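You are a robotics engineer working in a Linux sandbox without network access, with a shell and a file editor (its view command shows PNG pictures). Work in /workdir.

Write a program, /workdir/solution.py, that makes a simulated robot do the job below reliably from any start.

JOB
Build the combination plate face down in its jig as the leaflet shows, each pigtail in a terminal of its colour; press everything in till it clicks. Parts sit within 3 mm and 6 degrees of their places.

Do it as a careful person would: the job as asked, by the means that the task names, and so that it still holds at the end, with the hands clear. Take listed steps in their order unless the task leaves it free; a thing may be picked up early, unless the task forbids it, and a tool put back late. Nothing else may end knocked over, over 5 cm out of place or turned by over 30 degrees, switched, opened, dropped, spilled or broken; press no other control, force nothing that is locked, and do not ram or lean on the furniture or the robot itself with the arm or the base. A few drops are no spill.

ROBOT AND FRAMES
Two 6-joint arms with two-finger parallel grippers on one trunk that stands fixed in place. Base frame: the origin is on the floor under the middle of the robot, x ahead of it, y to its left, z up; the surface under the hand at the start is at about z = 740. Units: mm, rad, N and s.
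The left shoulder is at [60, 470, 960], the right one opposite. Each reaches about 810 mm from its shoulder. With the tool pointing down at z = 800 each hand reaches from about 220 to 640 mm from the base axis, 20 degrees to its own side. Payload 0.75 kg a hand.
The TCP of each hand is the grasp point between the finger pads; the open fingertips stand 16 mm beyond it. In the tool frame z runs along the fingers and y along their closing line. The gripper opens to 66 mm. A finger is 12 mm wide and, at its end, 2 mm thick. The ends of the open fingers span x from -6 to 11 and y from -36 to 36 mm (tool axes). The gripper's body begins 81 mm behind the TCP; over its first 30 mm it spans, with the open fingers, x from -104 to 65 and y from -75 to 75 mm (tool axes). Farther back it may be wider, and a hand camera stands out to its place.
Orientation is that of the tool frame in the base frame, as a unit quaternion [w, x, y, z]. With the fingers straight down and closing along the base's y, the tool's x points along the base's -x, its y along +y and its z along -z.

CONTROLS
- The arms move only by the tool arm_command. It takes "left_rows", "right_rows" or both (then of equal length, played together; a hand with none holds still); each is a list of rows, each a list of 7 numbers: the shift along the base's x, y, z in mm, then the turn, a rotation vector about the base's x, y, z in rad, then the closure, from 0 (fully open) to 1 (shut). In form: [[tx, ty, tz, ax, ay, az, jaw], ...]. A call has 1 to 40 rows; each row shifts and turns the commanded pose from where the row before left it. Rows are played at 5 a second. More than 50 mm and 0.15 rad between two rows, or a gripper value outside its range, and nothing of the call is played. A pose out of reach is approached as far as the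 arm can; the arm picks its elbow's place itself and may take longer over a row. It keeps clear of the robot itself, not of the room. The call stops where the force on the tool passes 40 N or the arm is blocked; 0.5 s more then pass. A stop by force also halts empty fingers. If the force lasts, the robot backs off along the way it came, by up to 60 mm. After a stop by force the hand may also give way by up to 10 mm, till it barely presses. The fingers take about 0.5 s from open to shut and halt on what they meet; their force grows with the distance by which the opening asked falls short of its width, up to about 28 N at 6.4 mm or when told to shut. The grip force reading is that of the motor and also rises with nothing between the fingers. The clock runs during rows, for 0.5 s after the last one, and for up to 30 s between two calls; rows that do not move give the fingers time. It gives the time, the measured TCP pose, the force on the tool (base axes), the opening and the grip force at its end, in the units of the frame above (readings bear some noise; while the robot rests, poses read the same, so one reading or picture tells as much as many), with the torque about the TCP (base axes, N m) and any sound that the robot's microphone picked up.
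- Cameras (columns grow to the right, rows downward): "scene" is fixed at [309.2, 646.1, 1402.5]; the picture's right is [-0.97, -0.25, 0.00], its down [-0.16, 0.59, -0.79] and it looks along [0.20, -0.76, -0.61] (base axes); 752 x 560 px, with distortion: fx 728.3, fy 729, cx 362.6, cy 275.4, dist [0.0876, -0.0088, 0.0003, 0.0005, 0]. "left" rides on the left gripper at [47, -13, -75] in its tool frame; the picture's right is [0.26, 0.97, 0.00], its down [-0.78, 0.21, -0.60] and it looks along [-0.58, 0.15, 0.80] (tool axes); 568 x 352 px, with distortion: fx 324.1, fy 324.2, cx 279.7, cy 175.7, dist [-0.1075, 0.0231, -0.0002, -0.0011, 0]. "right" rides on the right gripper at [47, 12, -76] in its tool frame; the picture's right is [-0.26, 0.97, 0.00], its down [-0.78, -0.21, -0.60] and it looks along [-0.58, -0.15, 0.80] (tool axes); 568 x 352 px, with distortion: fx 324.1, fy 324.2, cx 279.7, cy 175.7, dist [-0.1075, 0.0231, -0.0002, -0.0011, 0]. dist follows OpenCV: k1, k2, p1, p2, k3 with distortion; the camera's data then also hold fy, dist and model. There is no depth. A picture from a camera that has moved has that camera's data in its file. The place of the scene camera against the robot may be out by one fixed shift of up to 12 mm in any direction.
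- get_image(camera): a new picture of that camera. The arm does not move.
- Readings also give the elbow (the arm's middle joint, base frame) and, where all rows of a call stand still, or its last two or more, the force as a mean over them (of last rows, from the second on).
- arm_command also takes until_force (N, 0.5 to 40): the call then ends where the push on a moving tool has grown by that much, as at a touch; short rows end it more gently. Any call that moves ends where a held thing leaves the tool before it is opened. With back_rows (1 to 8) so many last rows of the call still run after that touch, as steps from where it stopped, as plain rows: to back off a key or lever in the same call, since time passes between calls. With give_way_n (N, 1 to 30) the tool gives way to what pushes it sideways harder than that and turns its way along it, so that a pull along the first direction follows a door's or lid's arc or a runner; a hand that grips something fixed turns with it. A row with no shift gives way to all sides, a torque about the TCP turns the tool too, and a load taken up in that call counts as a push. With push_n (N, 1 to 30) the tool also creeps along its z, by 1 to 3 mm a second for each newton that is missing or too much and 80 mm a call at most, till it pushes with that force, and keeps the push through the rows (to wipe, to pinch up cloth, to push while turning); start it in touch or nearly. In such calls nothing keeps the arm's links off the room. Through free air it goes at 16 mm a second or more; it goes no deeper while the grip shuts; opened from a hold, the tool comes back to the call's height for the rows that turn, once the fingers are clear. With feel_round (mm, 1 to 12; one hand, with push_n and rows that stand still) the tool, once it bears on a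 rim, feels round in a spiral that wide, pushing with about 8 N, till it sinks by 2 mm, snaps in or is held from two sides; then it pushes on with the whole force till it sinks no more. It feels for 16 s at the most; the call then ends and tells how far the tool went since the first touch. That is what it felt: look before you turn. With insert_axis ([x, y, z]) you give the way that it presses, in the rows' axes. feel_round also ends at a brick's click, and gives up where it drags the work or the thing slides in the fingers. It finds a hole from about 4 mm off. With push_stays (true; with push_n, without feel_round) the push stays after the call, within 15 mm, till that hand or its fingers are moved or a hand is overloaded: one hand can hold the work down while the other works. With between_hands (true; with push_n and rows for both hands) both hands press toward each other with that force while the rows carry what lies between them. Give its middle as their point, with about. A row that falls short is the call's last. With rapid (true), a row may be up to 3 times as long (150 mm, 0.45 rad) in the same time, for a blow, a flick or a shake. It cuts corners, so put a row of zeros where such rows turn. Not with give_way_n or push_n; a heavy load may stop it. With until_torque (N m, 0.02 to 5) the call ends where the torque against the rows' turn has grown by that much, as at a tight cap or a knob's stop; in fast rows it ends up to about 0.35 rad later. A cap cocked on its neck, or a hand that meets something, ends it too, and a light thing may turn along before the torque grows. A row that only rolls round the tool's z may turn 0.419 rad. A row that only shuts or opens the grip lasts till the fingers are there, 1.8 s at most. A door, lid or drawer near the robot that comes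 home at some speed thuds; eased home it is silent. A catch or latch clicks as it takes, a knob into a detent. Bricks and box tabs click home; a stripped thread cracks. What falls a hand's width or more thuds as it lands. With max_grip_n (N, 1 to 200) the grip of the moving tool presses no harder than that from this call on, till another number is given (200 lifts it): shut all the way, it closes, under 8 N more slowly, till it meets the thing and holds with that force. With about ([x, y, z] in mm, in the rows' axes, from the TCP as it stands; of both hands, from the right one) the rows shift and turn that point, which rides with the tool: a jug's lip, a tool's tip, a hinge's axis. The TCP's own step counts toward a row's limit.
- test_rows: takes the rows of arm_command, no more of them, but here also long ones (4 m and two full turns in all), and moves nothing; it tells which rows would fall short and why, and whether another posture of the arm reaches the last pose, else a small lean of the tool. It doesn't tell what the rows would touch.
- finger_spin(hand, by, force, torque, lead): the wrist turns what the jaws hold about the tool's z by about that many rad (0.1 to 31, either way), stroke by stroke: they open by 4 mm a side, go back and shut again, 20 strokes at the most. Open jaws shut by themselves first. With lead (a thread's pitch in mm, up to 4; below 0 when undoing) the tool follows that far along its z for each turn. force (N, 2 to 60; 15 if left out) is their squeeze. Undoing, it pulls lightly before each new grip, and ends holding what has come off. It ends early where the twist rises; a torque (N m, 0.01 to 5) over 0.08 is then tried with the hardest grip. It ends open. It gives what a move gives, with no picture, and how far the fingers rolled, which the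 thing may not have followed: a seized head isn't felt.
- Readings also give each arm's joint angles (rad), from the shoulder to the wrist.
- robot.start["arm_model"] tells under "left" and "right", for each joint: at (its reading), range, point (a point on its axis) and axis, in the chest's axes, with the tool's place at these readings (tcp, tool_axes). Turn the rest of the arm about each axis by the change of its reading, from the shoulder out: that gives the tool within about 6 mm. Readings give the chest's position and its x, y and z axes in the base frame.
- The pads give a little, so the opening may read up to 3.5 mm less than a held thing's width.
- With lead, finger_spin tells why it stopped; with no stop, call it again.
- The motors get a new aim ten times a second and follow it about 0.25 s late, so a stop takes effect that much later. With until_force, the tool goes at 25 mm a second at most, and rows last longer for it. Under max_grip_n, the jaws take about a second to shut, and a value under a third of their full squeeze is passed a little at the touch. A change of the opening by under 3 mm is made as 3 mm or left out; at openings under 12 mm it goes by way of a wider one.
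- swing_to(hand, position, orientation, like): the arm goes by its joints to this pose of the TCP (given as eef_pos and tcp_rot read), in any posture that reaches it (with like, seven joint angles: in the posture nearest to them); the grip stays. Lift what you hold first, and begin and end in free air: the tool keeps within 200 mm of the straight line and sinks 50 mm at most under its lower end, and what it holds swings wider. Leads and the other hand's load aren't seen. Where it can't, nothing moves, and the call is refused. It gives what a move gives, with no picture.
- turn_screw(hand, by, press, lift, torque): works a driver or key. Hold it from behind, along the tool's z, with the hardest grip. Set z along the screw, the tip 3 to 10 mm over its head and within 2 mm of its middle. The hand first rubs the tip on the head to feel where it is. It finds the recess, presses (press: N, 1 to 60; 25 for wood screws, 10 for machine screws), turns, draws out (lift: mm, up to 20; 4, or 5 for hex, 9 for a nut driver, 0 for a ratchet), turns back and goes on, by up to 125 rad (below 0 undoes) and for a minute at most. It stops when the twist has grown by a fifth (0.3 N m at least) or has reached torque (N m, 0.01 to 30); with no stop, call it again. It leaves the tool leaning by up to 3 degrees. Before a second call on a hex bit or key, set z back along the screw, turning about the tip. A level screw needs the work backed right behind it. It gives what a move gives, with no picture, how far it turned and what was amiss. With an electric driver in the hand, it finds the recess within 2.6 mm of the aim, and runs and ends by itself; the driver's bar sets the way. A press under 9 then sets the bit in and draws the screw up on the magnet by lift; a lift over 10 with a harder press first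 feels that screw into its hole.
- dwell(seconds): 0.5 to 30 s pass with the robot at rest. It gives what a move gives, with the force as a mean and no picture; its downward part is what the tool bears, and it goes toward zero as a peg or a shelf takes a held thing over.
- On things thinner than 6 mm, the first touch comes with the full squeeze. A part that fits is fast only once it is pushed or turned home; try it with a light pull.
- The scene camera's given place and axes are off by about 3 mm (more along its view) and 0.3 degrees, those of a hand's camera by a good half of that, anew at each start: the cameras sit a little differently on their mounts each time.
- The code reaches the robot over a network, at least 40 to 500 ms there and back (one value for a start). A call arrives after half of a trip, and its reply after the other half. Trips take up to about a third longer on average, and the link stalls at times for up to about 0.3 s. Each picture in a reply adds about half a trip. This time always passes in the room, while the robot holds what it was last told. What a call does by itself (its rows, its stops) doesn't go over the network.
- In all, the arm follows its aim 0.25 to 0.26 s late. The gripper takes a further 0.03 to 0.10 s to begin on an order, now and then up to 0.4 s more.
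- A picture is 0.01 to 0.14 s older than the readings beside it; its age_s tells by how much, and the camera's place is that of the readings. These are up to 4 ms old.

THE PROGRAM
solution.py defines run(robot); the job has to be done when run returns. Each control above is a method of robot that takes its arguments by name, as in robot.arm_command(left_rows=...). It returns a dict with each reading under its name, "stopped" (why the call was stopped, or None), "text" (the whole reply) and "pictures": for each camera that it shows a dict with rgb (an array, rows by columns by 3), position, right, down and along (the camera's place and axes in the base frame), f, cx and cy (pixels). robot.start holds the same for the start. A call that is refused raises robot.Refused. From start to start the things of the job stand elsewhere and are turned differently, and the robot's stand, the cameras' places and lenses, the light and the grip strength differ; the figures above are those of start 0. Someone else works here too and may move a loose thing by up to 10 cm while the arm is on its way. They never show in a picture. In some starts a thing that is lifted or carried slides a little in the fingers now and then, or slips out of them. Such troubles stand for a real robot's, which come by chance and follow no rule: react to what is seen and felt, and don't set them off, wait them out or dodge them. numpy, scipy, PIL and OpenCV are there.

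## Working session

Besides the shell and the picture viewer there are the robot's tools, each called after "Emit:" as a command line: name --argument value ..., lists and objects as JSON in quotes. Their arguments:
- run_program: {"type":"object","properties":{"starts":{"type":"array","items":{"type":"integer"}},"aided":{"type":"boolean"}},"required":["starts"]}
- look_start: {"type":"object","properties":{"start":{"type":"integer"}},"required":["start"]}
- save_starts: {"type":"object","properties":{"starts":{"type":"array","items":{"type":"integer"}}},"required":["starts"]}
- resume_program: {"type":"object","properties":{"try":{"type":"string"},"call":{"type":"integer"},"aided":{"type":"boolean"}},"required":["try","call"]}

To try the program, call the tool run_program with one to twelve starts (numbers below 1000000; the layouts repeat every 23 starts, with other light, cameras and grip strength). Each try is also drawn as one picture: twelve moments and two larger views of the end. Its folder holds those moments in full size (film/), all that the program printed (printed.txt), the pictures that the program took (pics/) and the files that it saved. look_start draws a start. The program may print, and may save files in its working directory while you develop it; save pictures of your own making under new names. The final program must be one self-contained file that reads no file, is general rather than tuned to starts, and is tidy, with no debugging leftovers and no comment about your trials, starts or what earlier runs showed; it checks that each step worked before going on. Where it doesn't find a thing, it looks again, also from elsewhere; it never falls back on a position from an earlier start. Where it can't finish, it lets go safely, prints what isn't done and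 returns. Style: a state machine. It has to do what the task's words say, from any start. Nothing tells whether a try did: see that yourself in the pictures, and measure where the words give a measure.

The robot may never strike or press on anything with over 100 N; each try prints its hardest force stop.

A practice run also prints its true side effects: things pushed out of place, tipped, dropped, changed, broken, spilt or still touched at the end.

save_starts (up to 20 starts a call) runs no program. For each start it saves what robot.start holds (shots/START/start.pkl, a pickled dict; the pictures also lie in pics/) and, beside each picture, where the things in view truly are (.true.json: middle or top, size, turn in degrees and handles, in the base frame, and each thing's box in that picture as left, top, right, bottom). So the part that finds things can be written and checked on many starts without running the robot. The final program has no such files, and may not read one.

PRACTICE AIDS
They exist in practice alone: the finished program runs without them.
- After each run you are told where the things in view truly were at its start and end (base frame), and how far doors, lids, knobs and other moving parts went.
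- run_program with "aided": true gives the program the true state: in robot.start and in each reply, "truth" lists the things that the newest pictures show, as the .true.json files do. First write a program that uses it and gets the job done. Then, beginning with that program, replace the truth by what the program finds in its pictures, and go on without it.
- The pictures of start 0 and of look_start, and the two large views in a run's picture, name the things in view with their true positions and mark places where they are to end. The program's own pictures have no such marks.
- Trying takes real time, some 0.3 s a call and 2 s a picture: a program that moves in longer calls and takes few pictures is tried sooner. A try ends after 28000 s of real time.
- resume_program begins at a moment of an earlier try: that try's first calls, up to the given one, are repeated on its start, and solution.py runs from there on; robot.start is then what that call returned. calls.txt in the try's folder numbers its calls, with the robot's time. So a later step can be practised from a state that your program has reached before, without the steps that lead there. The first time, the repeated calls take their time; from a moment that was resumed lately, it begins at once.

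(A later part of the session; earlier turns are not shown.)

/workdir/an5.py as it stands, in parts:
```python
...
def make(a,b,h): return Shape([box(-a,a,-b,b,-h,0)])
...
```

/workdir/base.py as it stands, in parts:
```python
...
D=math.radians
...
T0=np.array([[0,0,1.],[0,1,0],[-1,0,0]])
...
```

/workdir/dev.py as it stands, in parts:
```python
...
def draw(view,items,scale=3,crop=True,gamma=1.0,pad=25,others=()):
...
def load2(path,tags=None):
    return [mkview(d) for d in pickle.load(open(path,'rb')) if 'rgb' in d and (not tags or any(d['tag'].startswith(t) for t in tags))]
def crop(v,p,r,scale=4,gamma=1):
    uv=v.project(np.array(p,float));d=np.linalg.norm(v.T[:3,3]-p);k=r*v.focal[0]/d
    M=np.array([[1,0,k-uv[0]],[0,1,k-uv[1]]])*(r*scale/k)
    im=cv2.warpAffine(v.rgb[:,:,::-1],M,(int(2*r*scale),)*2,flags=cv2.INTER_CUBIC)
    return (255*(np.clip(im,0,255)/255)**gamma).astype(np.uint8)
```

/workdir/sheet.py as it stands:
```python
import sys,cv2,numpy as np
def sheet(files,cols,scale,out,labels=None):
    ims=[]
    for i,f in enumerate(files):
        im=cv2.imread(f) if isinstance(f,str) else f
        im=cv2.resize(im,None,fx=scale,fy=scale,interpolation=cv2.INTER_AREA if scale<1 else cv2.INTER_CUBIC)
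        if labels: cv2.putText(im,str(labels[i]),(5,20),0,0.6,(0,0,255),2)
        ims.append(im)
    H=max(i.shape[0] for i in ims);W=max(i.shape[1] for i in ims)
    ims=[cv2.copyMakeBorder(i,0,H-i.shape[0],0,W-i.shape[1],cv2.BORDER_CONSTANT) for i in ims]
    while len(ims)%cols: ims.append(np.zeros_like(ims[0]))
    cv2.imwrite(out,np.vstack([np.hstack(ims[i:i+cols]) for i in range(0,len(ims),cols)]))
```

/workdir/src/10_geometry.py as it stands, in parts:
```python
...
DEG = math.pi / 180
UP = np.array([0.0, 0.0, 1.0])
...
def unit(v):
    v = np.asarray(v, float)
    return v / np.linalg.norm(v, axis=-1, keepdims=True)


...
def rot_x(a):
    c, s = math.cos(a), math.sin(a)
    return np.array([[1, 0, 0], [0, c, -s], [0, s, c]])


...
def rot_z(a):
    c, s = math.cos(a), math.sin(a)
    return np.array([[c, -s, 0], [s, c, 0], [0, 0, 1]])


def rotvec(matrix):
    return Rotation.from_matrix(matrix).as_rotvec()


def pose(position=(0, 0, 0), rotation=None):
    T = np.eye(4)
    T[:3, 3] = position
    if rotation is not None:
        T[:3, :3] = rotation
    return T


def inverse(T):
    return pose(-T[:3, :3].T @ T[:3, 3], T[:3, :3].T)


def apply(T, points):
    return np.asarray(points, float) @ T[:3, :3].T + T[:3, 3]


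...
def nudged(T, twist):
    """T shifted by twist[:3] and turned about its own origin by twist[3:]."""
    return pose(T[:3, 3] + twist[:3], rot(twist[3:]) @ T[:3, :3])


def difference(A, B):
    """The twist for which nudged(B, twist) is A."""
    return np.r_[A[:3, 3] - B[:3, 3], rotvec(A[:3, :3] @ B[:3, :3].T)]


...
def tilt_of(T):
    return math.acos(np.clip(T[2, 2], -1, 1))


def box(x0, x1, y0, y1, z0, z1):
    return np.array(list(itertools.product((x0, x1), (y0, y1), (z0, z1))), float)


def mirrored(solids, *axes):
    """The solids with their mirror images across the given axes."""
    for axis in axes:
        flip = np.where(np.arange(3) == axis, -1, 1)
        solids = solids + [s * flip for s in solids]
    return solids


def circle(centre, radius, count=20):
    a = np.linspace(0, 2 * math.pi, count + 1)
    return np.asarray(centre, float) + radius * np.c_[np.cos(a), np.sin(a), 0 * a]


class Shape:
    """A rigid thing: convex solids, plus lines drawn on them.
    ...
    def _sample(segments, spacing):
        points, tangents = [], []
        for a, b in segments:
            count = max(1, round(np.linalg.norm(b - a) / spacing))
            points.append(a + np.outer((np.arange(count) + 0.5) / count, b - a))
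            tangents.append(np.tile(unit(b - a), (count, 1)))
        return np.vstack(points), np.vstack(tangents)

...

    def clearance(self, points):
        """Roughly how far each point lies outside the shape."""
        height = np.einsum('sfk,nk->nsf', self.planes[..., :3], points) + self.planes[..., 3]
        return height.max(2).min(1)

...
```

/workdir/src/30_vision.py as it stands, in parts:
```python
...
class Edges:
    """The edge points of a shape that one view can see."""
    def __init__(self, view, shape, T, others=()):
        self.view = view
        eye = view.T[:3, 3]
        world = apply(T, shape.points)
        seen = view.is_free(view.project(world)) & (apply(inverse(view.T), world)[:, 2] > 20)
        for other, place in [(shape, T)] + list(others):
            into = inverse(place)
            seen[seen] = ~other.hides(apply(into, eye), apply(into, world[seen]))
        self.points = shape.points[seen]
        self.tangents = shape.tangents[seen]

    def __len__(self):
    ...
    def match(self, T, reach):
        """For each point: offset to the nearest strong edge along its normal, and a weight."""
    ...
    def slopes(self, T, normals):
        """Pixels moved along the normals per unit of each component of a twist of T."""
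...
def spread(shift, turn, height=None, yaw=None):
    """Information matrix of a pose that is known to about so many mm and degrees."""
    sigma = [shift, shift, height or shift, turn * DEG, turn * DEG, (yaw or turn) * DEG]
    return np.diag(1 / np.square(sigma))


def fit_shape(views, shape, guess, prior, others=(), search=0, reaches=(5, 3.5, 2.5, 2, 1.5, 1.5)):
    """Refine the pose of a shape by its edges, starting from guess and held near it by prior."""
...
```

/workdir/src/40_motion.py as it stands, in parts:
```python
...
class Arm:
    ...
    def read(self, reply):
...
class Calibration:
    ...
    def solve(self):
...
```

View /workdir/v/b.png

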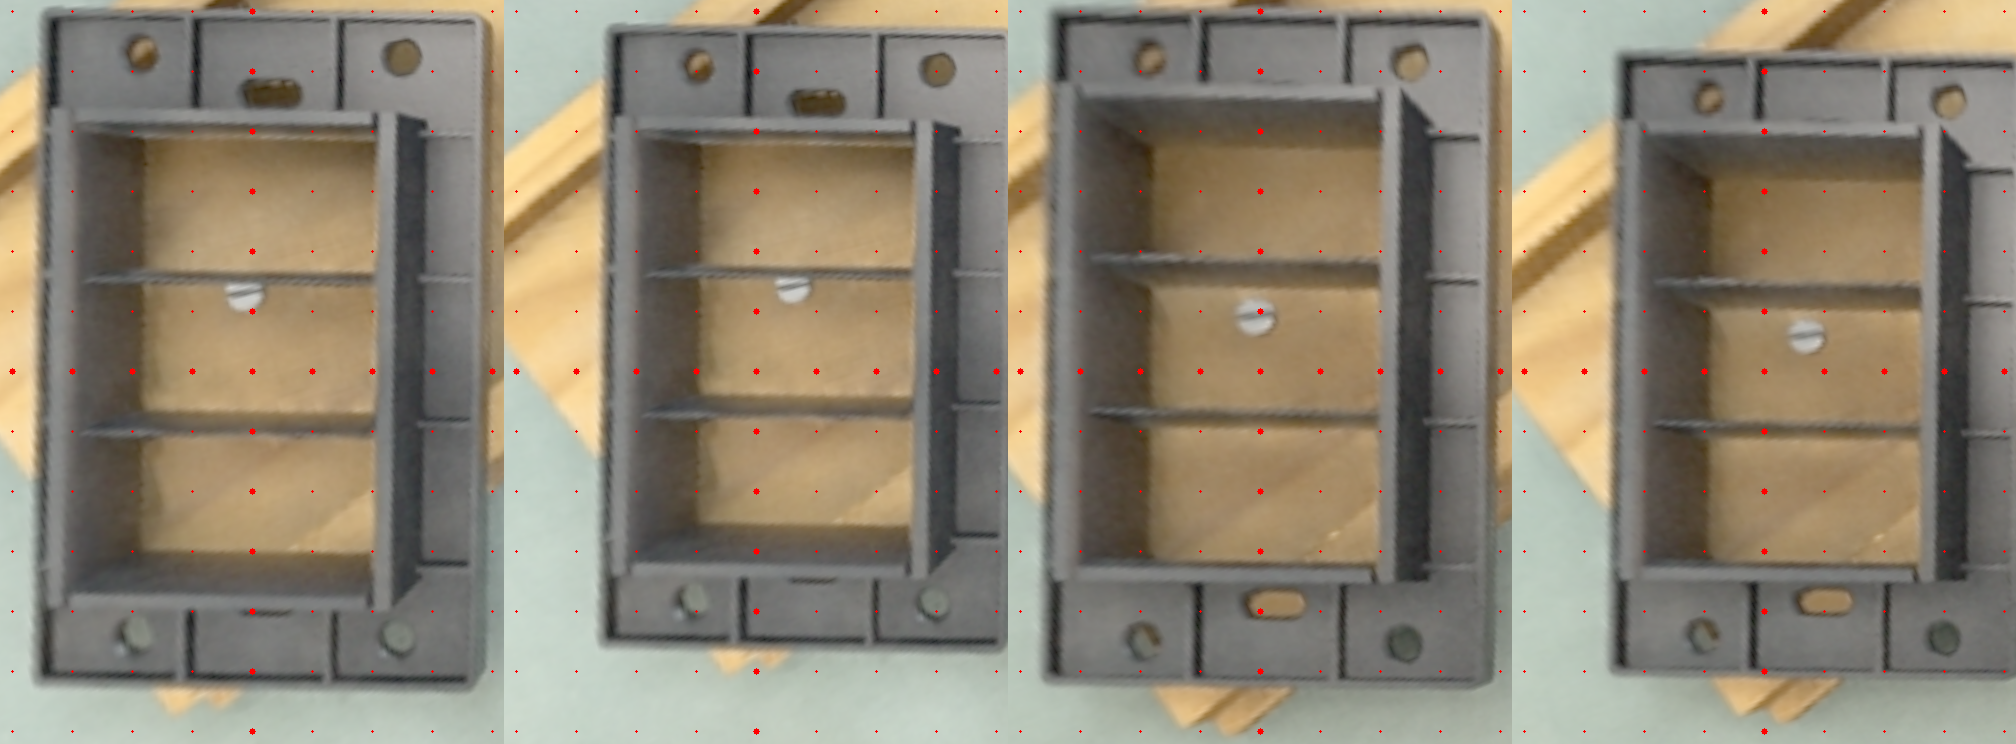

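```bash
cd /workdir; cat >> dev.py <<'E'
def tune2(make,p,views,T,free,iters=6,reach=2,others=(),pp=0.5,pprior=spread(3,2)):
    p=dict(p);n=len(free);T0=T
    for it in range(iters):
        S=make(**p);D=[]
        for k in free:
            S2=make(**{**p,k:p[k]+1e-3});d,i=cKDTree(S2.points).query(S.points);dd=(S2.points[i]-S.points)/1e-3;dd[d>5e-3]=0;D.append(dd)
        tree=cKDTree(S.points);H=np.zeros((n+6,n+6));H[:n,:n]=np.eye(n)*pp;H[n:,n:]=pprior;g=np.zeros(n+6);g[n:]=-pprior@difference(T,T0);sup=[];pr=spread(0.15,0.08)
        for v in views:
            f=fit_shape([v],S,T,pr,others,reaches=(reach,));sup.append(f.support)
            e=Edges(v,S,T,others);idx=tree.query(e.points)[1];off,st,w,nr=e.match(T,reach);J=e.slopes(T,nr)
            A=np.c_[np.stack([((d[idx]@T[:3,:3].T)*J[:,:3]).sum(1) for d in D],1),J];W=st*w/(1+(off/(reach/2))**2)**2
            Hp=J.T@(J*W[:,None])+pr;B=A.T@(J*W[:,None]);M=np.linalg.inv(Hp)
            H+=A.T@(A*W[:,None])-B@M@B.T;g+=A.T@(W*off)-B@M@(J.T@(W*off))
        dp=np.linalg.solve(H,g);T=nudged(T,dp[n:])
        for k,x in zip(free,dp): p[k]+=x
    print('support %.3f'%np.mean(sup),', '.join('%s=%.2f(%.2f)'%(k,p[k],s) for k,s in zip(free,np.sqrt(np.diag(np.linalg.inv(H))))),T[:3,3],'tilt %.2f'%(tilt_of(T)/DEG))
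    return p,T
E
cat > a.py <<'E'
from dev import *
V=load2('runs/008_start0/log.pkl')
def mframe(a=36.5,b=56,f=3,r=5,rw=1.3,ix=22.8,ox=25.8,iy=35,oy=38,h=16,ch=1.5,cw=1.2,d=11.7,dt=0.4,dh=12,hx=22,hy=48.5,hr=3,ry=36,he=16):
    wall=lambda i,o,H:[(i,0),(o,0),(o,H),(i+cw,H),(i,H-ch)]
    S=[box(ix,a,-b,b,0,f),box(a-rw,a,-b,b,0,r),np.array([(u,y,z) for u,z in wall(ix,ox,h) for y in (-oy,oy)])]
    E=[box(-a,a,iy,b,0,f),box(-a,a,b-rw,b,0,r),np.array([(x,u,z) for u,z in wall(iy,oy,he) for x in (-ix-.01,ix+.01)]),box(-ix-.01,ix+.01,d-dt,d+dt,0,dh)]
    L=[circle((hx,hy,f),hr,10)]
    R=[np.array([(ox,y,r),(a-rw,y,r)]) for y in (12,ry)]+[np.array([(12,oy,r),(12,b-rw,r)])]
    return Shape(mirrored(S,0)+mirrored(E,1),mirrored(L,0,1))
F=[v for v in V if v.tag=='frame'];T=pose([557.8,172.5,753],rot_z((-129-90-1)*DEG))
T=T@pose([0,0,0]);T=pose([557,169.5,753],rot_z((-129-90)*DEG))@pose([1,3.7,0],rot_z(-1*DEG))
import inspect
p={k:v.default for k,v in inspect.signature(mframe).parameters.items()}
f=fit_shape(F,mframe(),T,spread(3,2),reaches=(5,4,3,2,2));print(f.support,f.T[:3,3])
p,T=tune2(mframe,p,F,f.T,'a b f r rw ix ox iy oy h ch cw d dh hx hy hr he'.split(),iters=10,pprior=spread(3,2,height=0.2))
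sheet([draw(v,[(mframe(**p),T)],4,gamma=.55) for v in F[2:5]],3,1,'v/b.png')
E
python3 a.py
```

```text
0.5239190457713453 [553.09 167.79 752.29]
support 0.659 a=36.56(0.04), b=55.87(0.04), f=1.52(0.08), r=5.39(0.06), rw=0.02(0.02), ix=22.70(0.05), ox=26.53(0.04), iy=35.12(0.05), oy=38.49(0.05), h=15.62(0.08), ch=3.03(0.18), cw=1.29(0.05), d=11.92(0.03), dh=14.06(0.10), hx=22.02(0.09), hy=48.90(0.09), hr=3.50(0.07), he=15.92(0.09) [553.2  167.72 752.03] tilt 0.17
```

View /workdir/v/b.png

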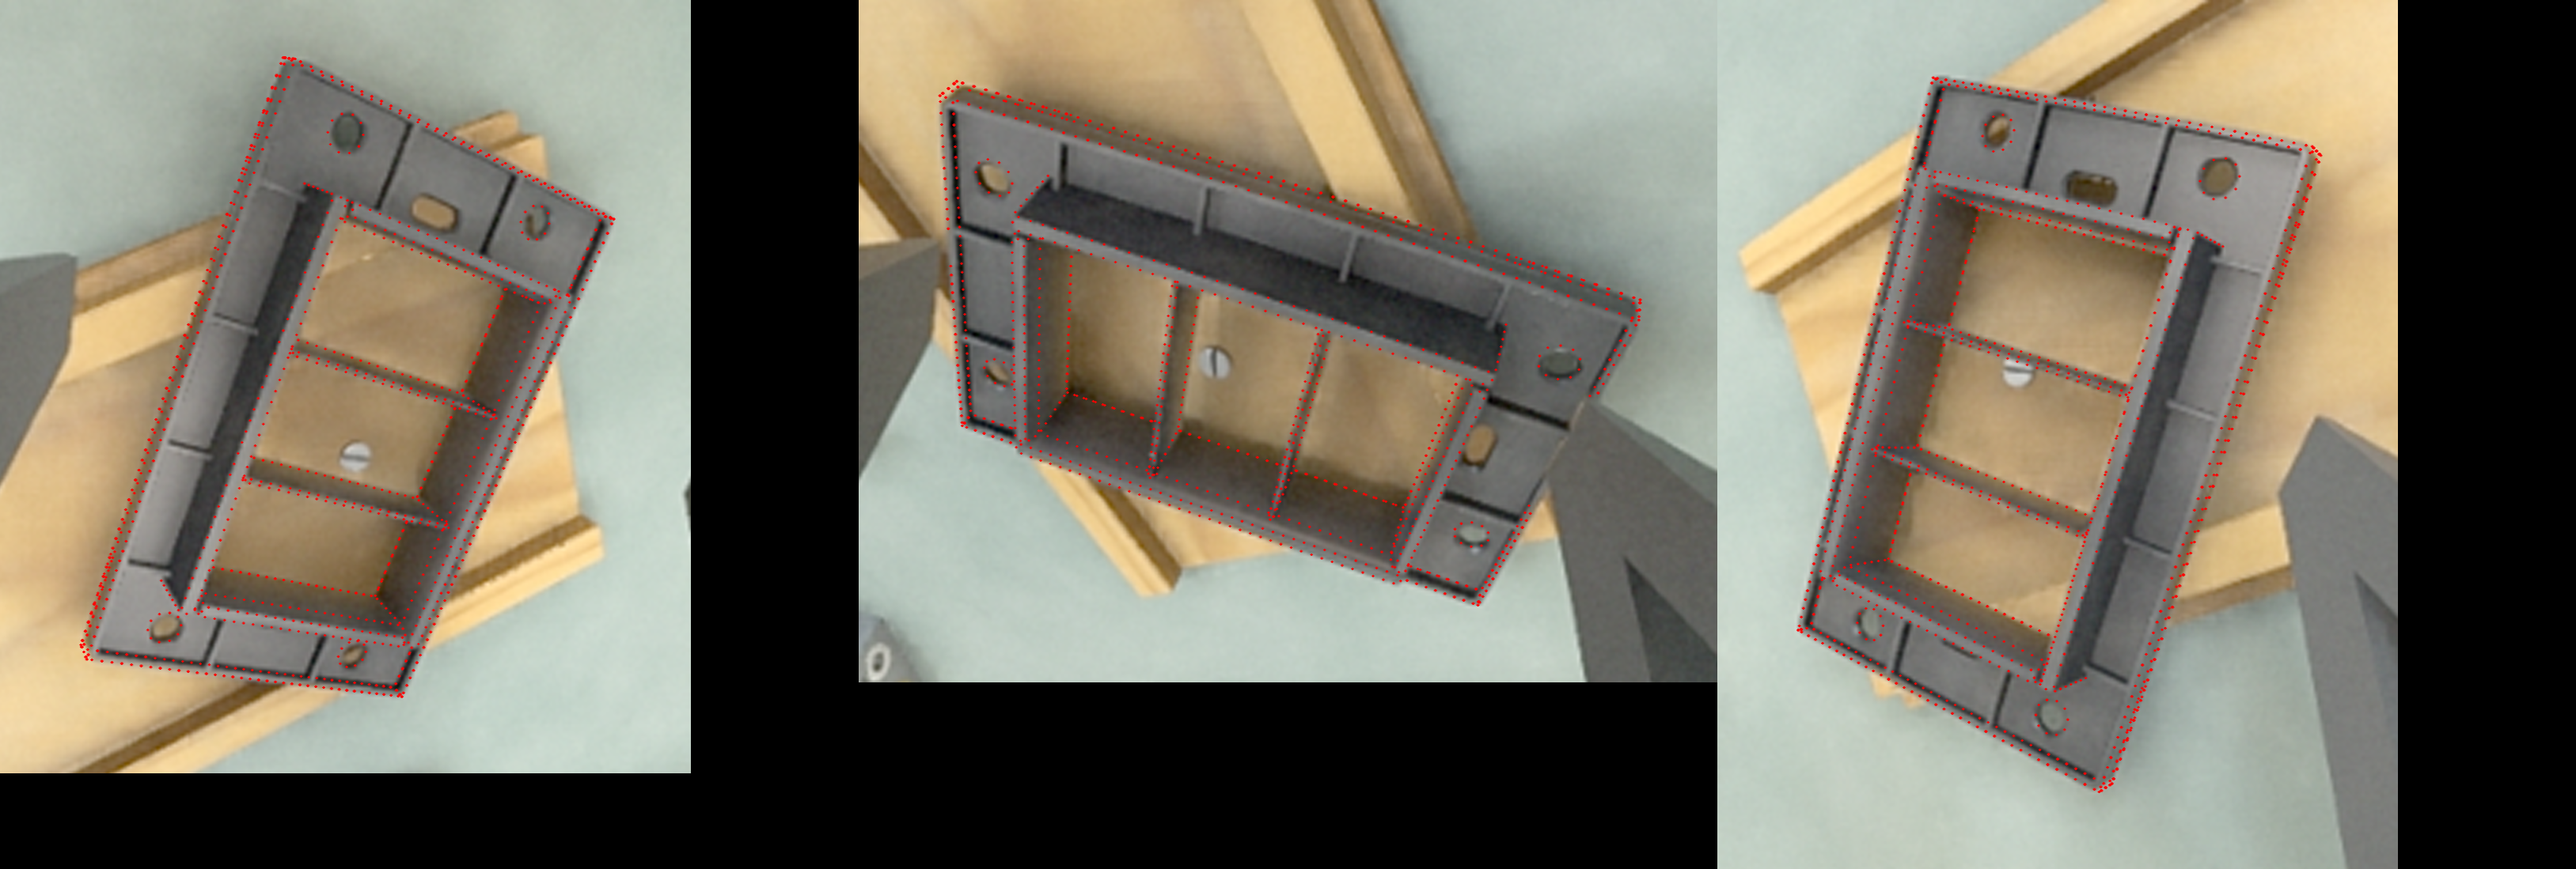

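```bash
cd /workdir; cat > a.py <<'E'
from dev import *
import inspect
V=load2('runs/008_start0/log.pkl')
def defaults(f): return {k:v.default for k,v in inspect.signature(f).parameters.items()}
def mplate(a=39.5,b=59,h=9,f=2,w=2,ix=23,iy=35.5,w2=2):
    return Shape(mirrored([box(ix,a,-b,b,0,f),box(a-w,a,-b,b,0,h)],0)+mirrored([box(-a,a,iy,b,0,f),box(-a,a,b-w2,b,0,h)],1))
P=[v for v in V if v.tag=='plate'];T=pose([311,-52,740],rot_z((64-90)*DEG))
f=fit_shape(P,mplate(),T,spread(3,2),search=15,reaches=(6,5,4,3,2,2));print(len(P),f.support,f.T[:3,3])
p,T=tune2(mplate,defaults(mplate),P,f.T,'a b h f w w2 ix iy'.split(),iters=8)
ims=[draw(v,[(mplate(**p),T)],3,gamma=2) for v in P[:3]]
def mmod(a=22.3,w=11,c=1.2,f0=18,f1=20,fa=25.5,ra=20,rw=10.5,h=34,bw=11):
    return Shape([np.array([(x,y,z) for x,z in ((a-c,0),(a,c),(a,f0+.1),(c-a,0),(-a,c),(-a,f0+.1)) for y in (-bw,bw)]),box(-fa,fa,-w,w,f0,f1),box(-ra,ra,-rw,rw,f1-.1,h)],spacing=1.5)
M=[v for v in V if v.tag=='socket'];best=None
for yaw in range(0,360,15):
    T=pose([310,-208,751],rot_z(yaw*DEG)@rot_x(90*DEG))@pose([0,0,-17])
    f=fit_shape(M,mmod(),T,spread(3,1,yaw=10),search=15,reaches=(8,6,5,4,3,2,2))
    if best is None or f.support>best.support: best=f
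print(best.support,apply(best.T,[0,0,17]))
p,T=tune2(mmod,defaults(mmod),M,best.T,'a w c f0 f1 fa ra rw h bw'.split(),iters=8);print(apply(T,[0,0,17]))
sheet(ims,3,1,'v/b.png')
sheet([draw(v,[(mmod(**p),T)],4,gamma=2,pad=10) for v in M]+[draw(v,[],2,crop=False) for v in V if v.tag=='block'][:0],4,1,'v/a.png')
print([v.tag for v in V][20:])
E
python3 a.py
```

```text
7 0.6771669722386681 [307.46 -51.65 738.61]
support 0.708 a=39.64(0.04), b=59.01(0.05), h=6.84(0.06), f=-0.05(0.08), w=2.30(0.04), w2=2.25(0.04), ix=23.29(0.03), iy=36.15(0.04) [307.42 -51.63 740.57] tilt 0.21
0.6530269306887355 [ 304.5  -207.15  750.  ]
support 0.613 a=22.67(0.05), w=10.56(0.21), c=1.54(0.15), f0=17.66(0.06), f1=20.50(0.08), fa=25.53(0.09), ra=20.12(0.05), rw=10.12(0.14), h=34.20(0.07), bw=10.48(0.14) [ 302.64 -224.21  750.18] tilt 89.37
[ 304.52 -207.32  750.36]
['plate', 'plate', 'plate', 'plate', 'plate', 'plate', 'plate', 'socket', 'socket', 'socket', 'socket', 'socket', 'socket', 'socket', 'frame', 'frame', 'frame', 'frame', 'frame', 'frame', 'frame', 'block', 'block', 'block', 'block', 'block', 'block', 'block']
```

View /workdir/v/a.png

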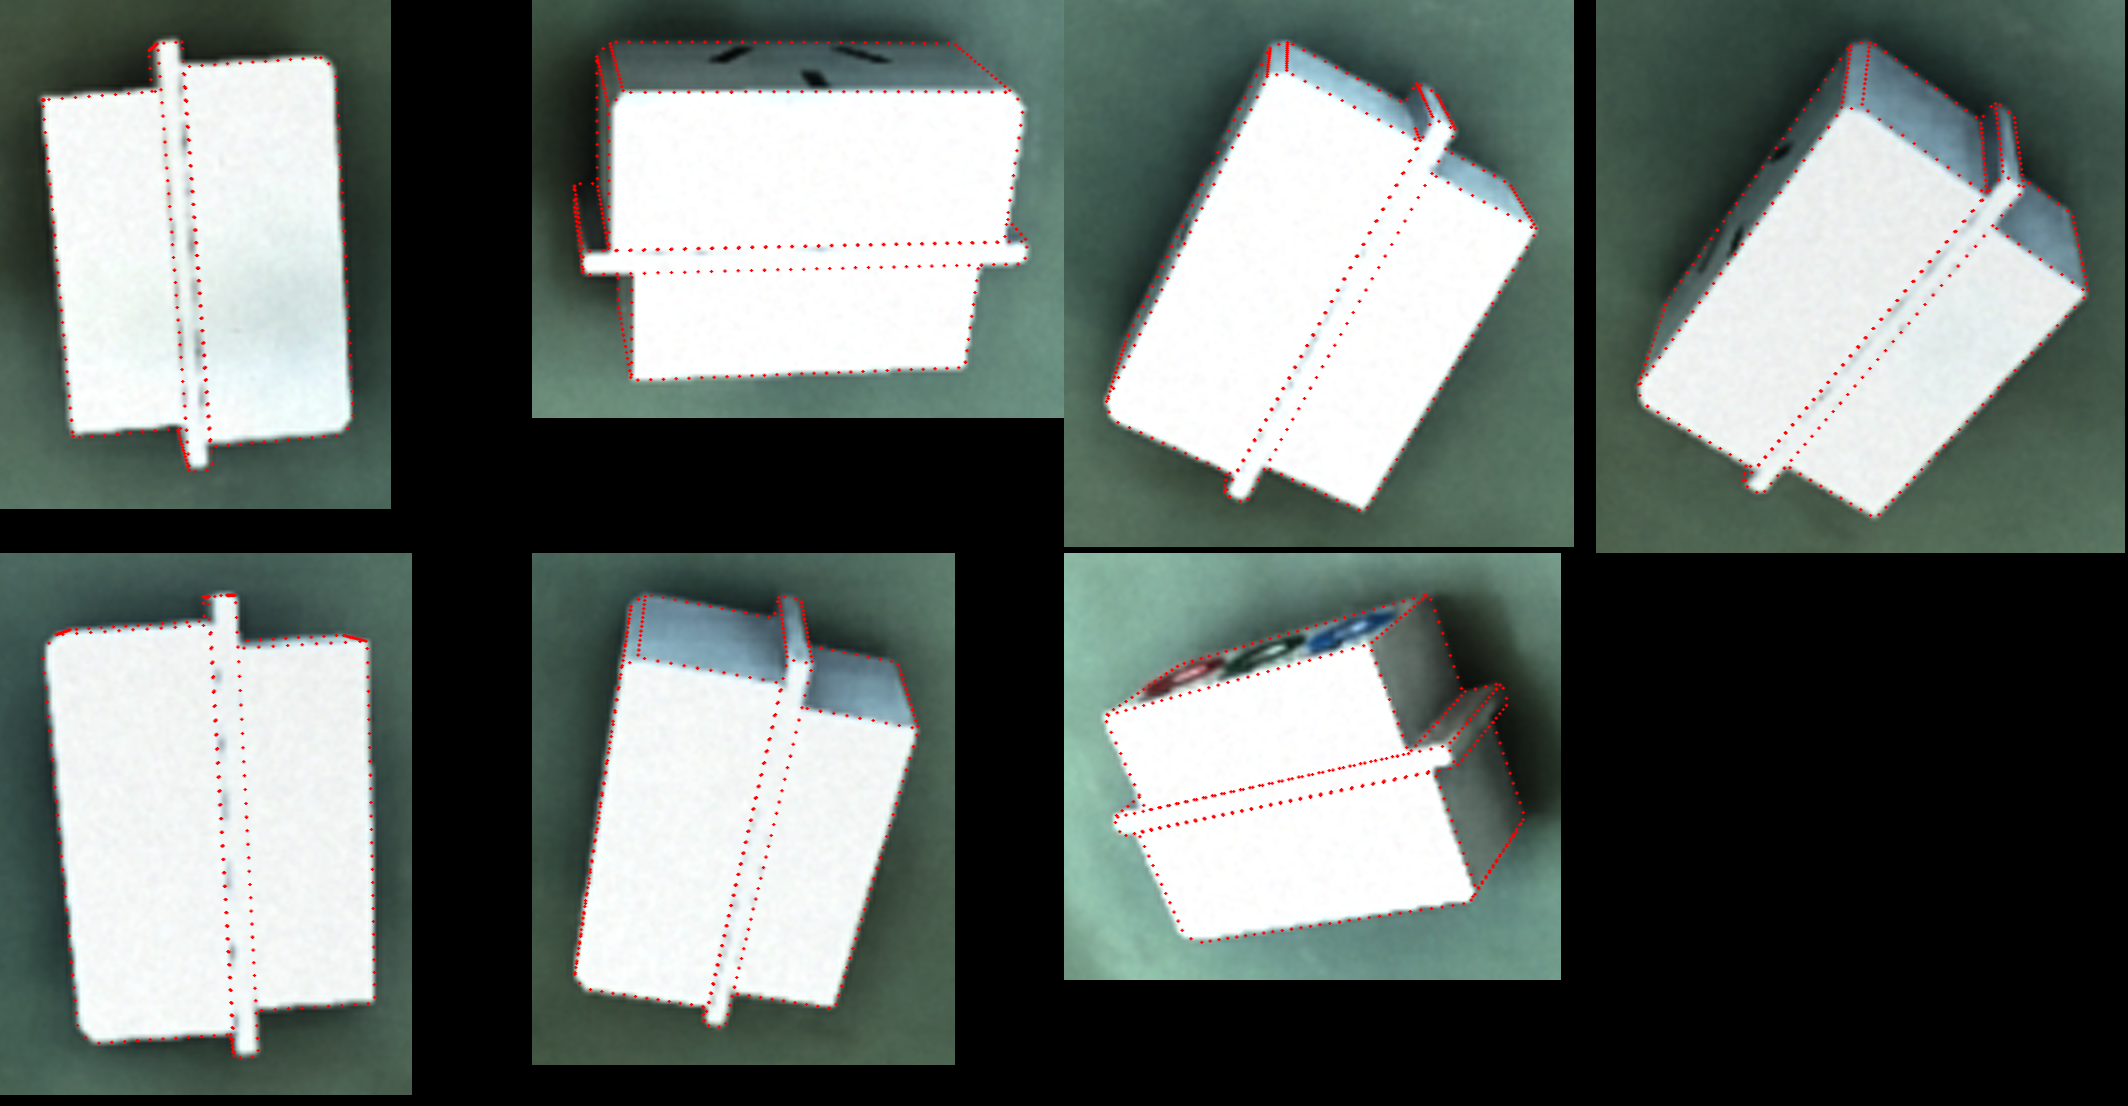

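View /workdir/v/b.png

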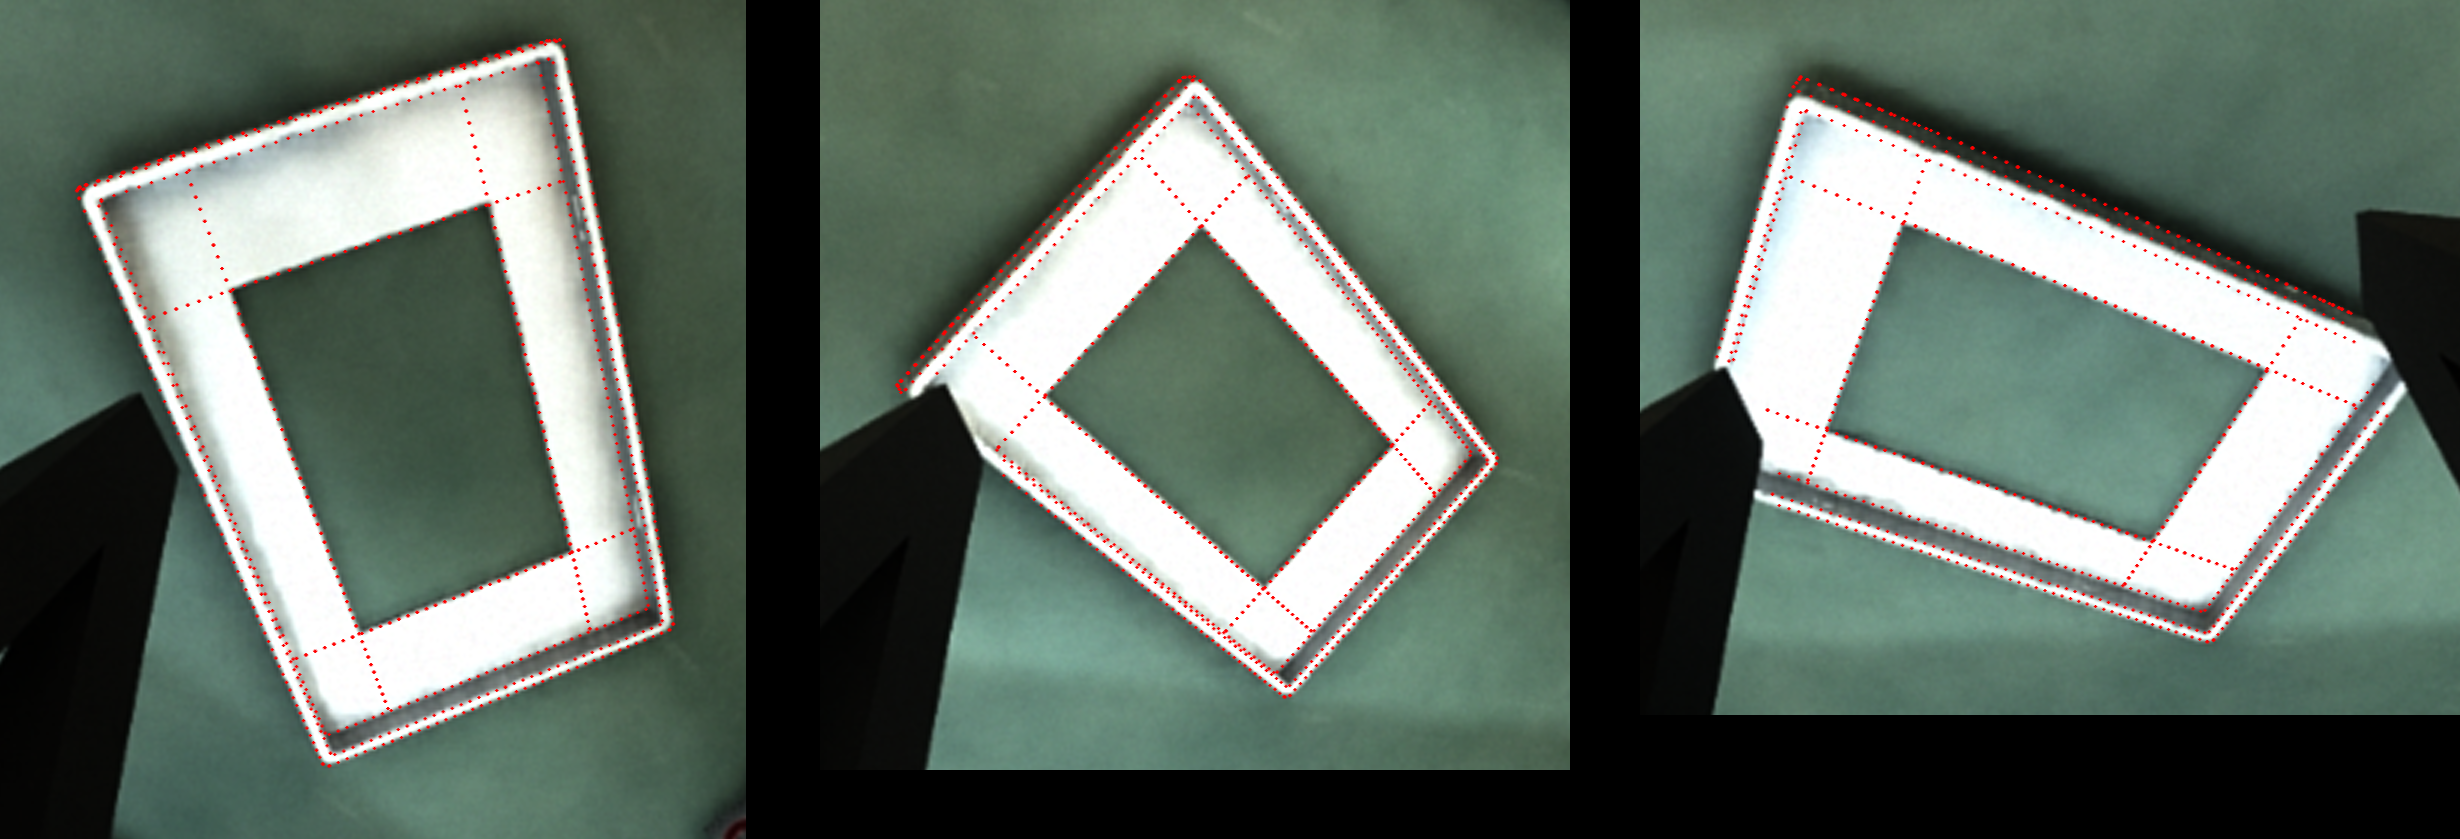

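```bash
cd /workdir; cat > a.py <<'E'
from dev import *
V=load2('runs/008_start0/log.pkl',['block'])
sheet([crop(v,[524,-215,785],85,3.6) for v in V[:6]],3,1,'v/a.png')
E
python3 a.py
```

```text
(no output)
```

View /workdir/v/a.png

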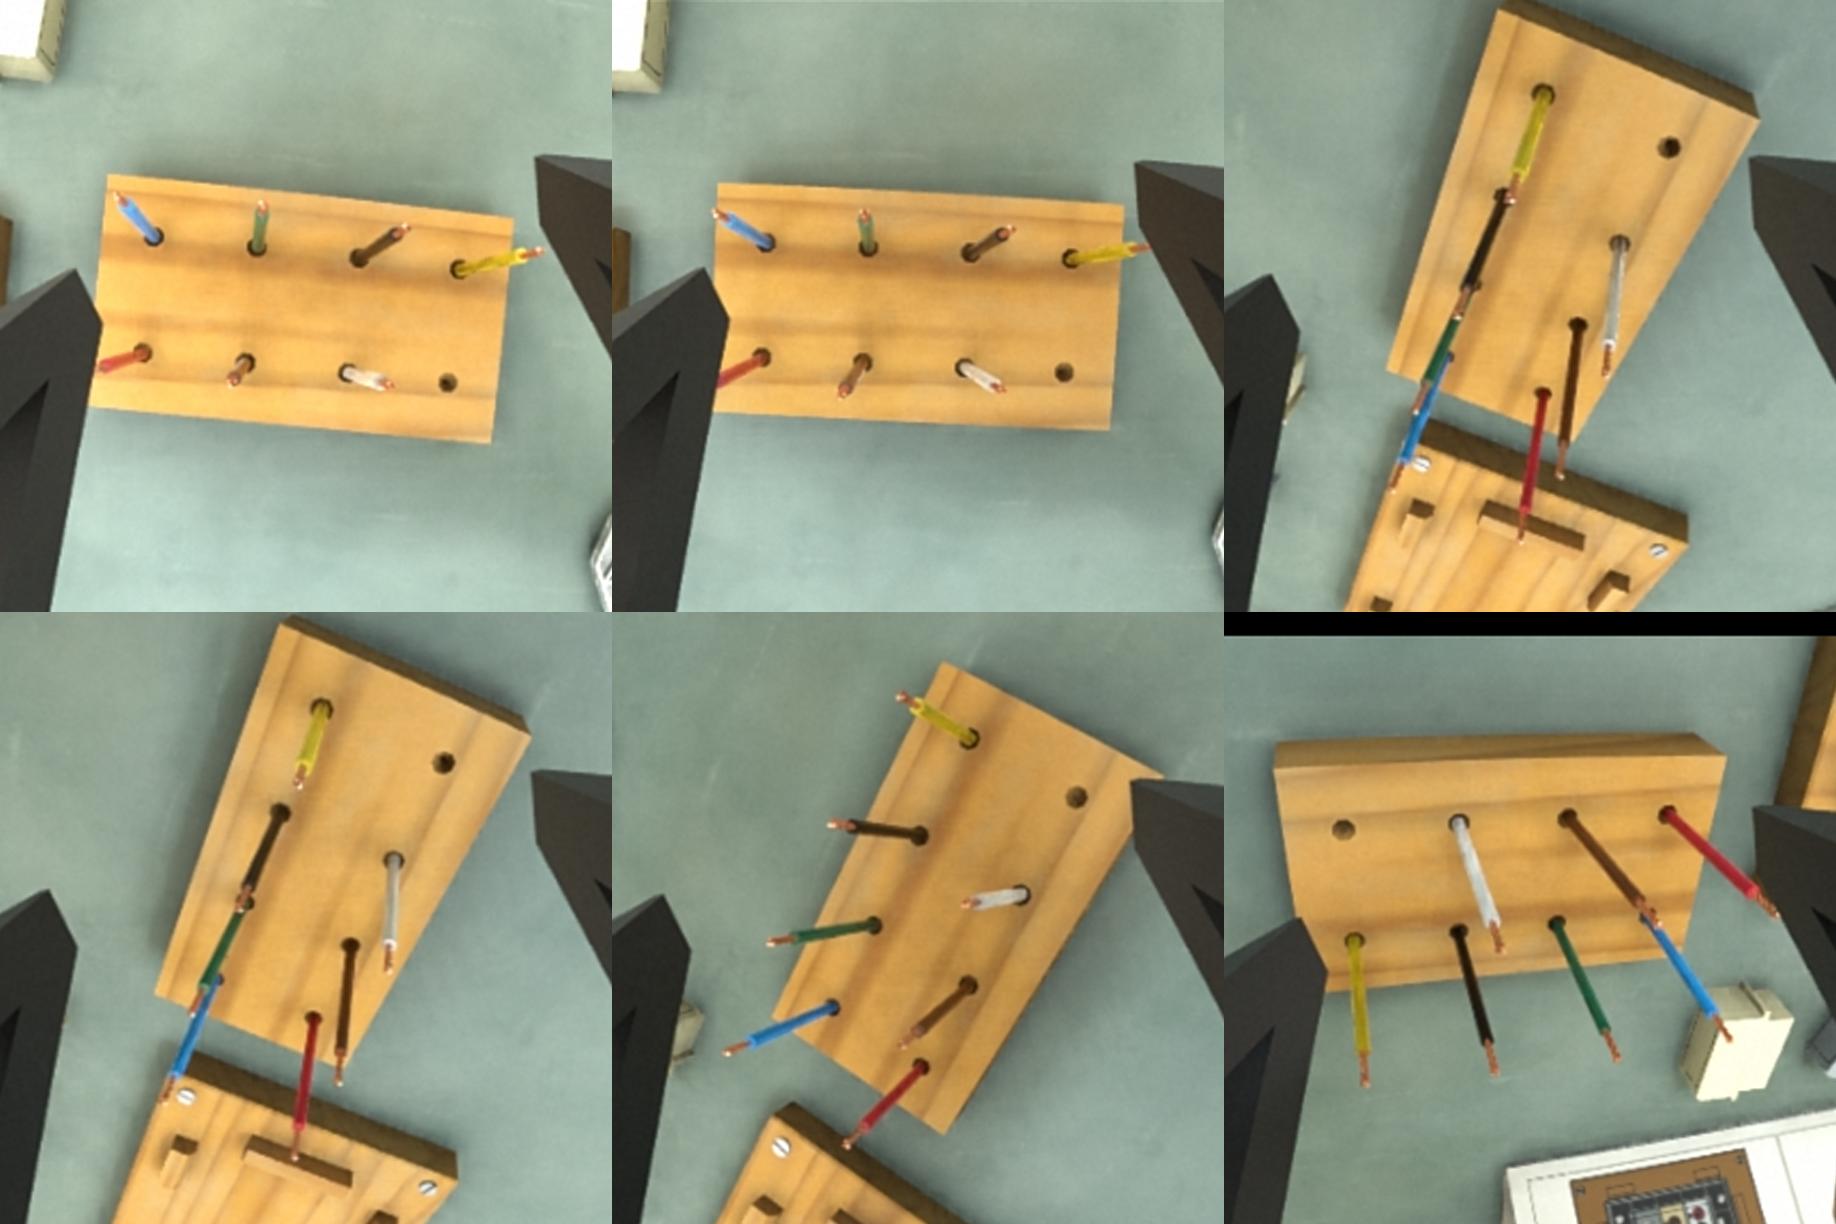

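```bash
cd /workdir; python3 - <<'E'
import re
p='src/10_geometry.py';s=open(p).read()
s=s.replace('''    def clearance(self, points):''','''    def outline(self, eye):
        """Points and tangents of the edges that may show from this eye."""
        return self.points, self.tangents

    def clearance(self, points):''')
s+='''

class Rod(Shape):
    """A round rod along z, in sections (from, to, radius). Its outline depends on the eye."""

    def __init__(self, sections):
        super().__init__([np.vstack([circle((0, 0, z), 0.5 * r, 6)[:-1] for z in (z0 + 0.5, z1 - 0.5)])
                          for z0, z1, r in sections])
        self.sections = sections

    def outline(self, eye):
        toward = unit([eye[0], eye[1], 0])
        across = np.cross(UP, toward)
        sides = [(z0 * UP + k * r * across, z1 * UP + k * r * across) for z0, z1, r in self.sections for k in (-1, 1)]
        ends = []
        for z0, z1, r in self.sections:
            for z, outward in ((z0, -1), (z1, 1)):
                if not any(a <= z + outward * 0.1 <= b and wider > r for a, b, wider in self.sections):
                    rim = z * UP - 0.8 * r * toward * np.sign((eye[2] - z) * outward)
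                    ends.append((rim - 0.6 * r * across, rim + 0.6 * r * across))
        return [np.vstack(pair) for pair in zip(self._sample(sides, 1.5), self._sample(ends, 0.3))]
'''
open(p,'w').write(s)
p='src/30_vision.py';s=open(p).read()
s=s.replace('''        world = apply(T, shape.points)
''','''        points, tangents = shape.outline(apply(inverse(T), eye))
        world = apply(T, points)
''').replace('''        self.points = shape.points[seen]
        self.tangents = shape.tangents[seen]
''','''        self.points, self.tangents = points[seen], tangents[seen]
''')
open(p,'w').write(s)
E
cat > a.py <<'E'
from dev import *
import inspect
V=load2('runs/008_start0/log.pkl',['block'])
def defaults(f): return {k:v.default for k,v in inspect.signature(f).parameters.items()}
def mblock(a=35,b=64,h=30,hx=18,p=16,r=2.7):
    return Shape([box(-a,a,-b,b,-h,0)],mirrored([circle((hx,y,0),r,8) for y in (p,3*p)],0,1))
f=fit_shape(V,mblock(),pose([524,-215,770]),spread(5,2),search=15,reaches=(8,6,5,4,3,2,2));print(f.support,f.T[:3,3])
p,T=tune2(mblock,defaults(mblock),V,f.T,'a b h hx p r'.split(),iters=8);B=mblock(**p);print(rotvec(T[:3,:3])/DEG)
def wire(L=76,c=10,r=1.8,rc=1.1): return Rod([(0,c,rc),(c,L-c,r),(L-c,L,rc)])
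for c,r,rc in ((10,1.8,1.1),(8,1.8,1.1),(12,1.8,1.1),(11,1.8,1.1),(9,1.8,1.1),(10,2,1.1),(10,1.6,1.1),(10,1.8,1.3),(10,1.8,.9)):
  W=wire(76,c,r,rc);items=[(B,T)];s=[]
  for x,y in [(18,48),(18,16),(18,-16),(18,-48),(-18,48),(-18,16),(-18,-16)]:
    G=T@pose([x,y,-21]);f=fit_shape(V,W,G,spread(1,3,height=2),[(B,T)],reaches=(4,3,3,2,2,1.5,1.5,1.5));items.append((W,f.T));s.append(f.support)
    if (c,r,rc)==(10,1.8,1.1): print('%.2f'%f.support,f.T[:3,3],apply(f.T,[0,0,38]),tilt_of(f.T)/DEG,apply(inverse(T)@f.T,[[0,0,0],[0,0,20]]).ravel())
  print(c,r,rc,np.mean(s))
  if (c,r,rc)==(10,1.8,1.1): sheet([draw(v,items,4,pad=5) for v in (V[3],V[5])],2,1,'v/a.png')
E
python3 a.py
```

```text
0.5477924147649272 [ 523.13 -215.02  762.14]
support 0.880 a=36.03(0.04), b=64.01(0.06), h=21.71(0.33), hx=18.03(0.06), p=15.99(0.03), r=3.21(0.05) [ 523.82 -214.87  761.32] tilt 0.14
[-0.04 -0.14 -0.2 ]
0.69 [ 541.92 -167.03  741.94] [ 541.76 -168.    779.93] 1.4850345178645914 [ 17.89  47.92 -19.39  17.85  47.39   0.6 ]
0.70 [ 541.35 -199.01  740.74] [ 542.26 -199.91  778.72] 1.9296865505122094 [ 17.42  15.94 -20.61  17.95  15.45  -0.62]
0.68 [ 541.51 -231.06  743.43] [ 541.59 -231.94  781.42] 1.326291823256832 [ 17.7  -16.12 -17.94  17.79 -16.59   2.05]
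0.63 [ 541.91 -263.08  740.36] [ 540.6  -263.34  778.34] 2.010130461305817 [ 18.2  -48.13 -21.03  17.56 -48.28  -1.04]
0.73 [ 506.07 -167.01  741.46] [ 504.9  -167.03  779.44] 1.7568967597023792 [-17.97  47.82 -19.79 -18.53  47.79   0.2 ]
0.74 [ 506.28 -198.38  742.21] [ 504.82 -198.3   780.18] 2.2052194875596416 [-17.65  16.44 -19.06 -18.37  16.47   0.93]
0.66 [ 505.69 -230.8   740.8 ] [ 505.76 -231.65  778.79] 1.289354272179789 [-18.13 -15.98 -20.49 -18.05 -16.44  -0.49]
10 1.8 1.1 0.68780889729753
8 1.8 1.1 0.7113847893167666
12 1.8 1.1 0.6655729193941687
11 1.8 1.1 0.67637820490906
9 1.8 1.1 0.6937039878906844
10 2 1.1 0.5702511958840314
10 1.6 1.1 0.6988136637288411
10 1.8 1.3 0.7175611402023355
10 1.8 0.9 0.6538596974572414
```

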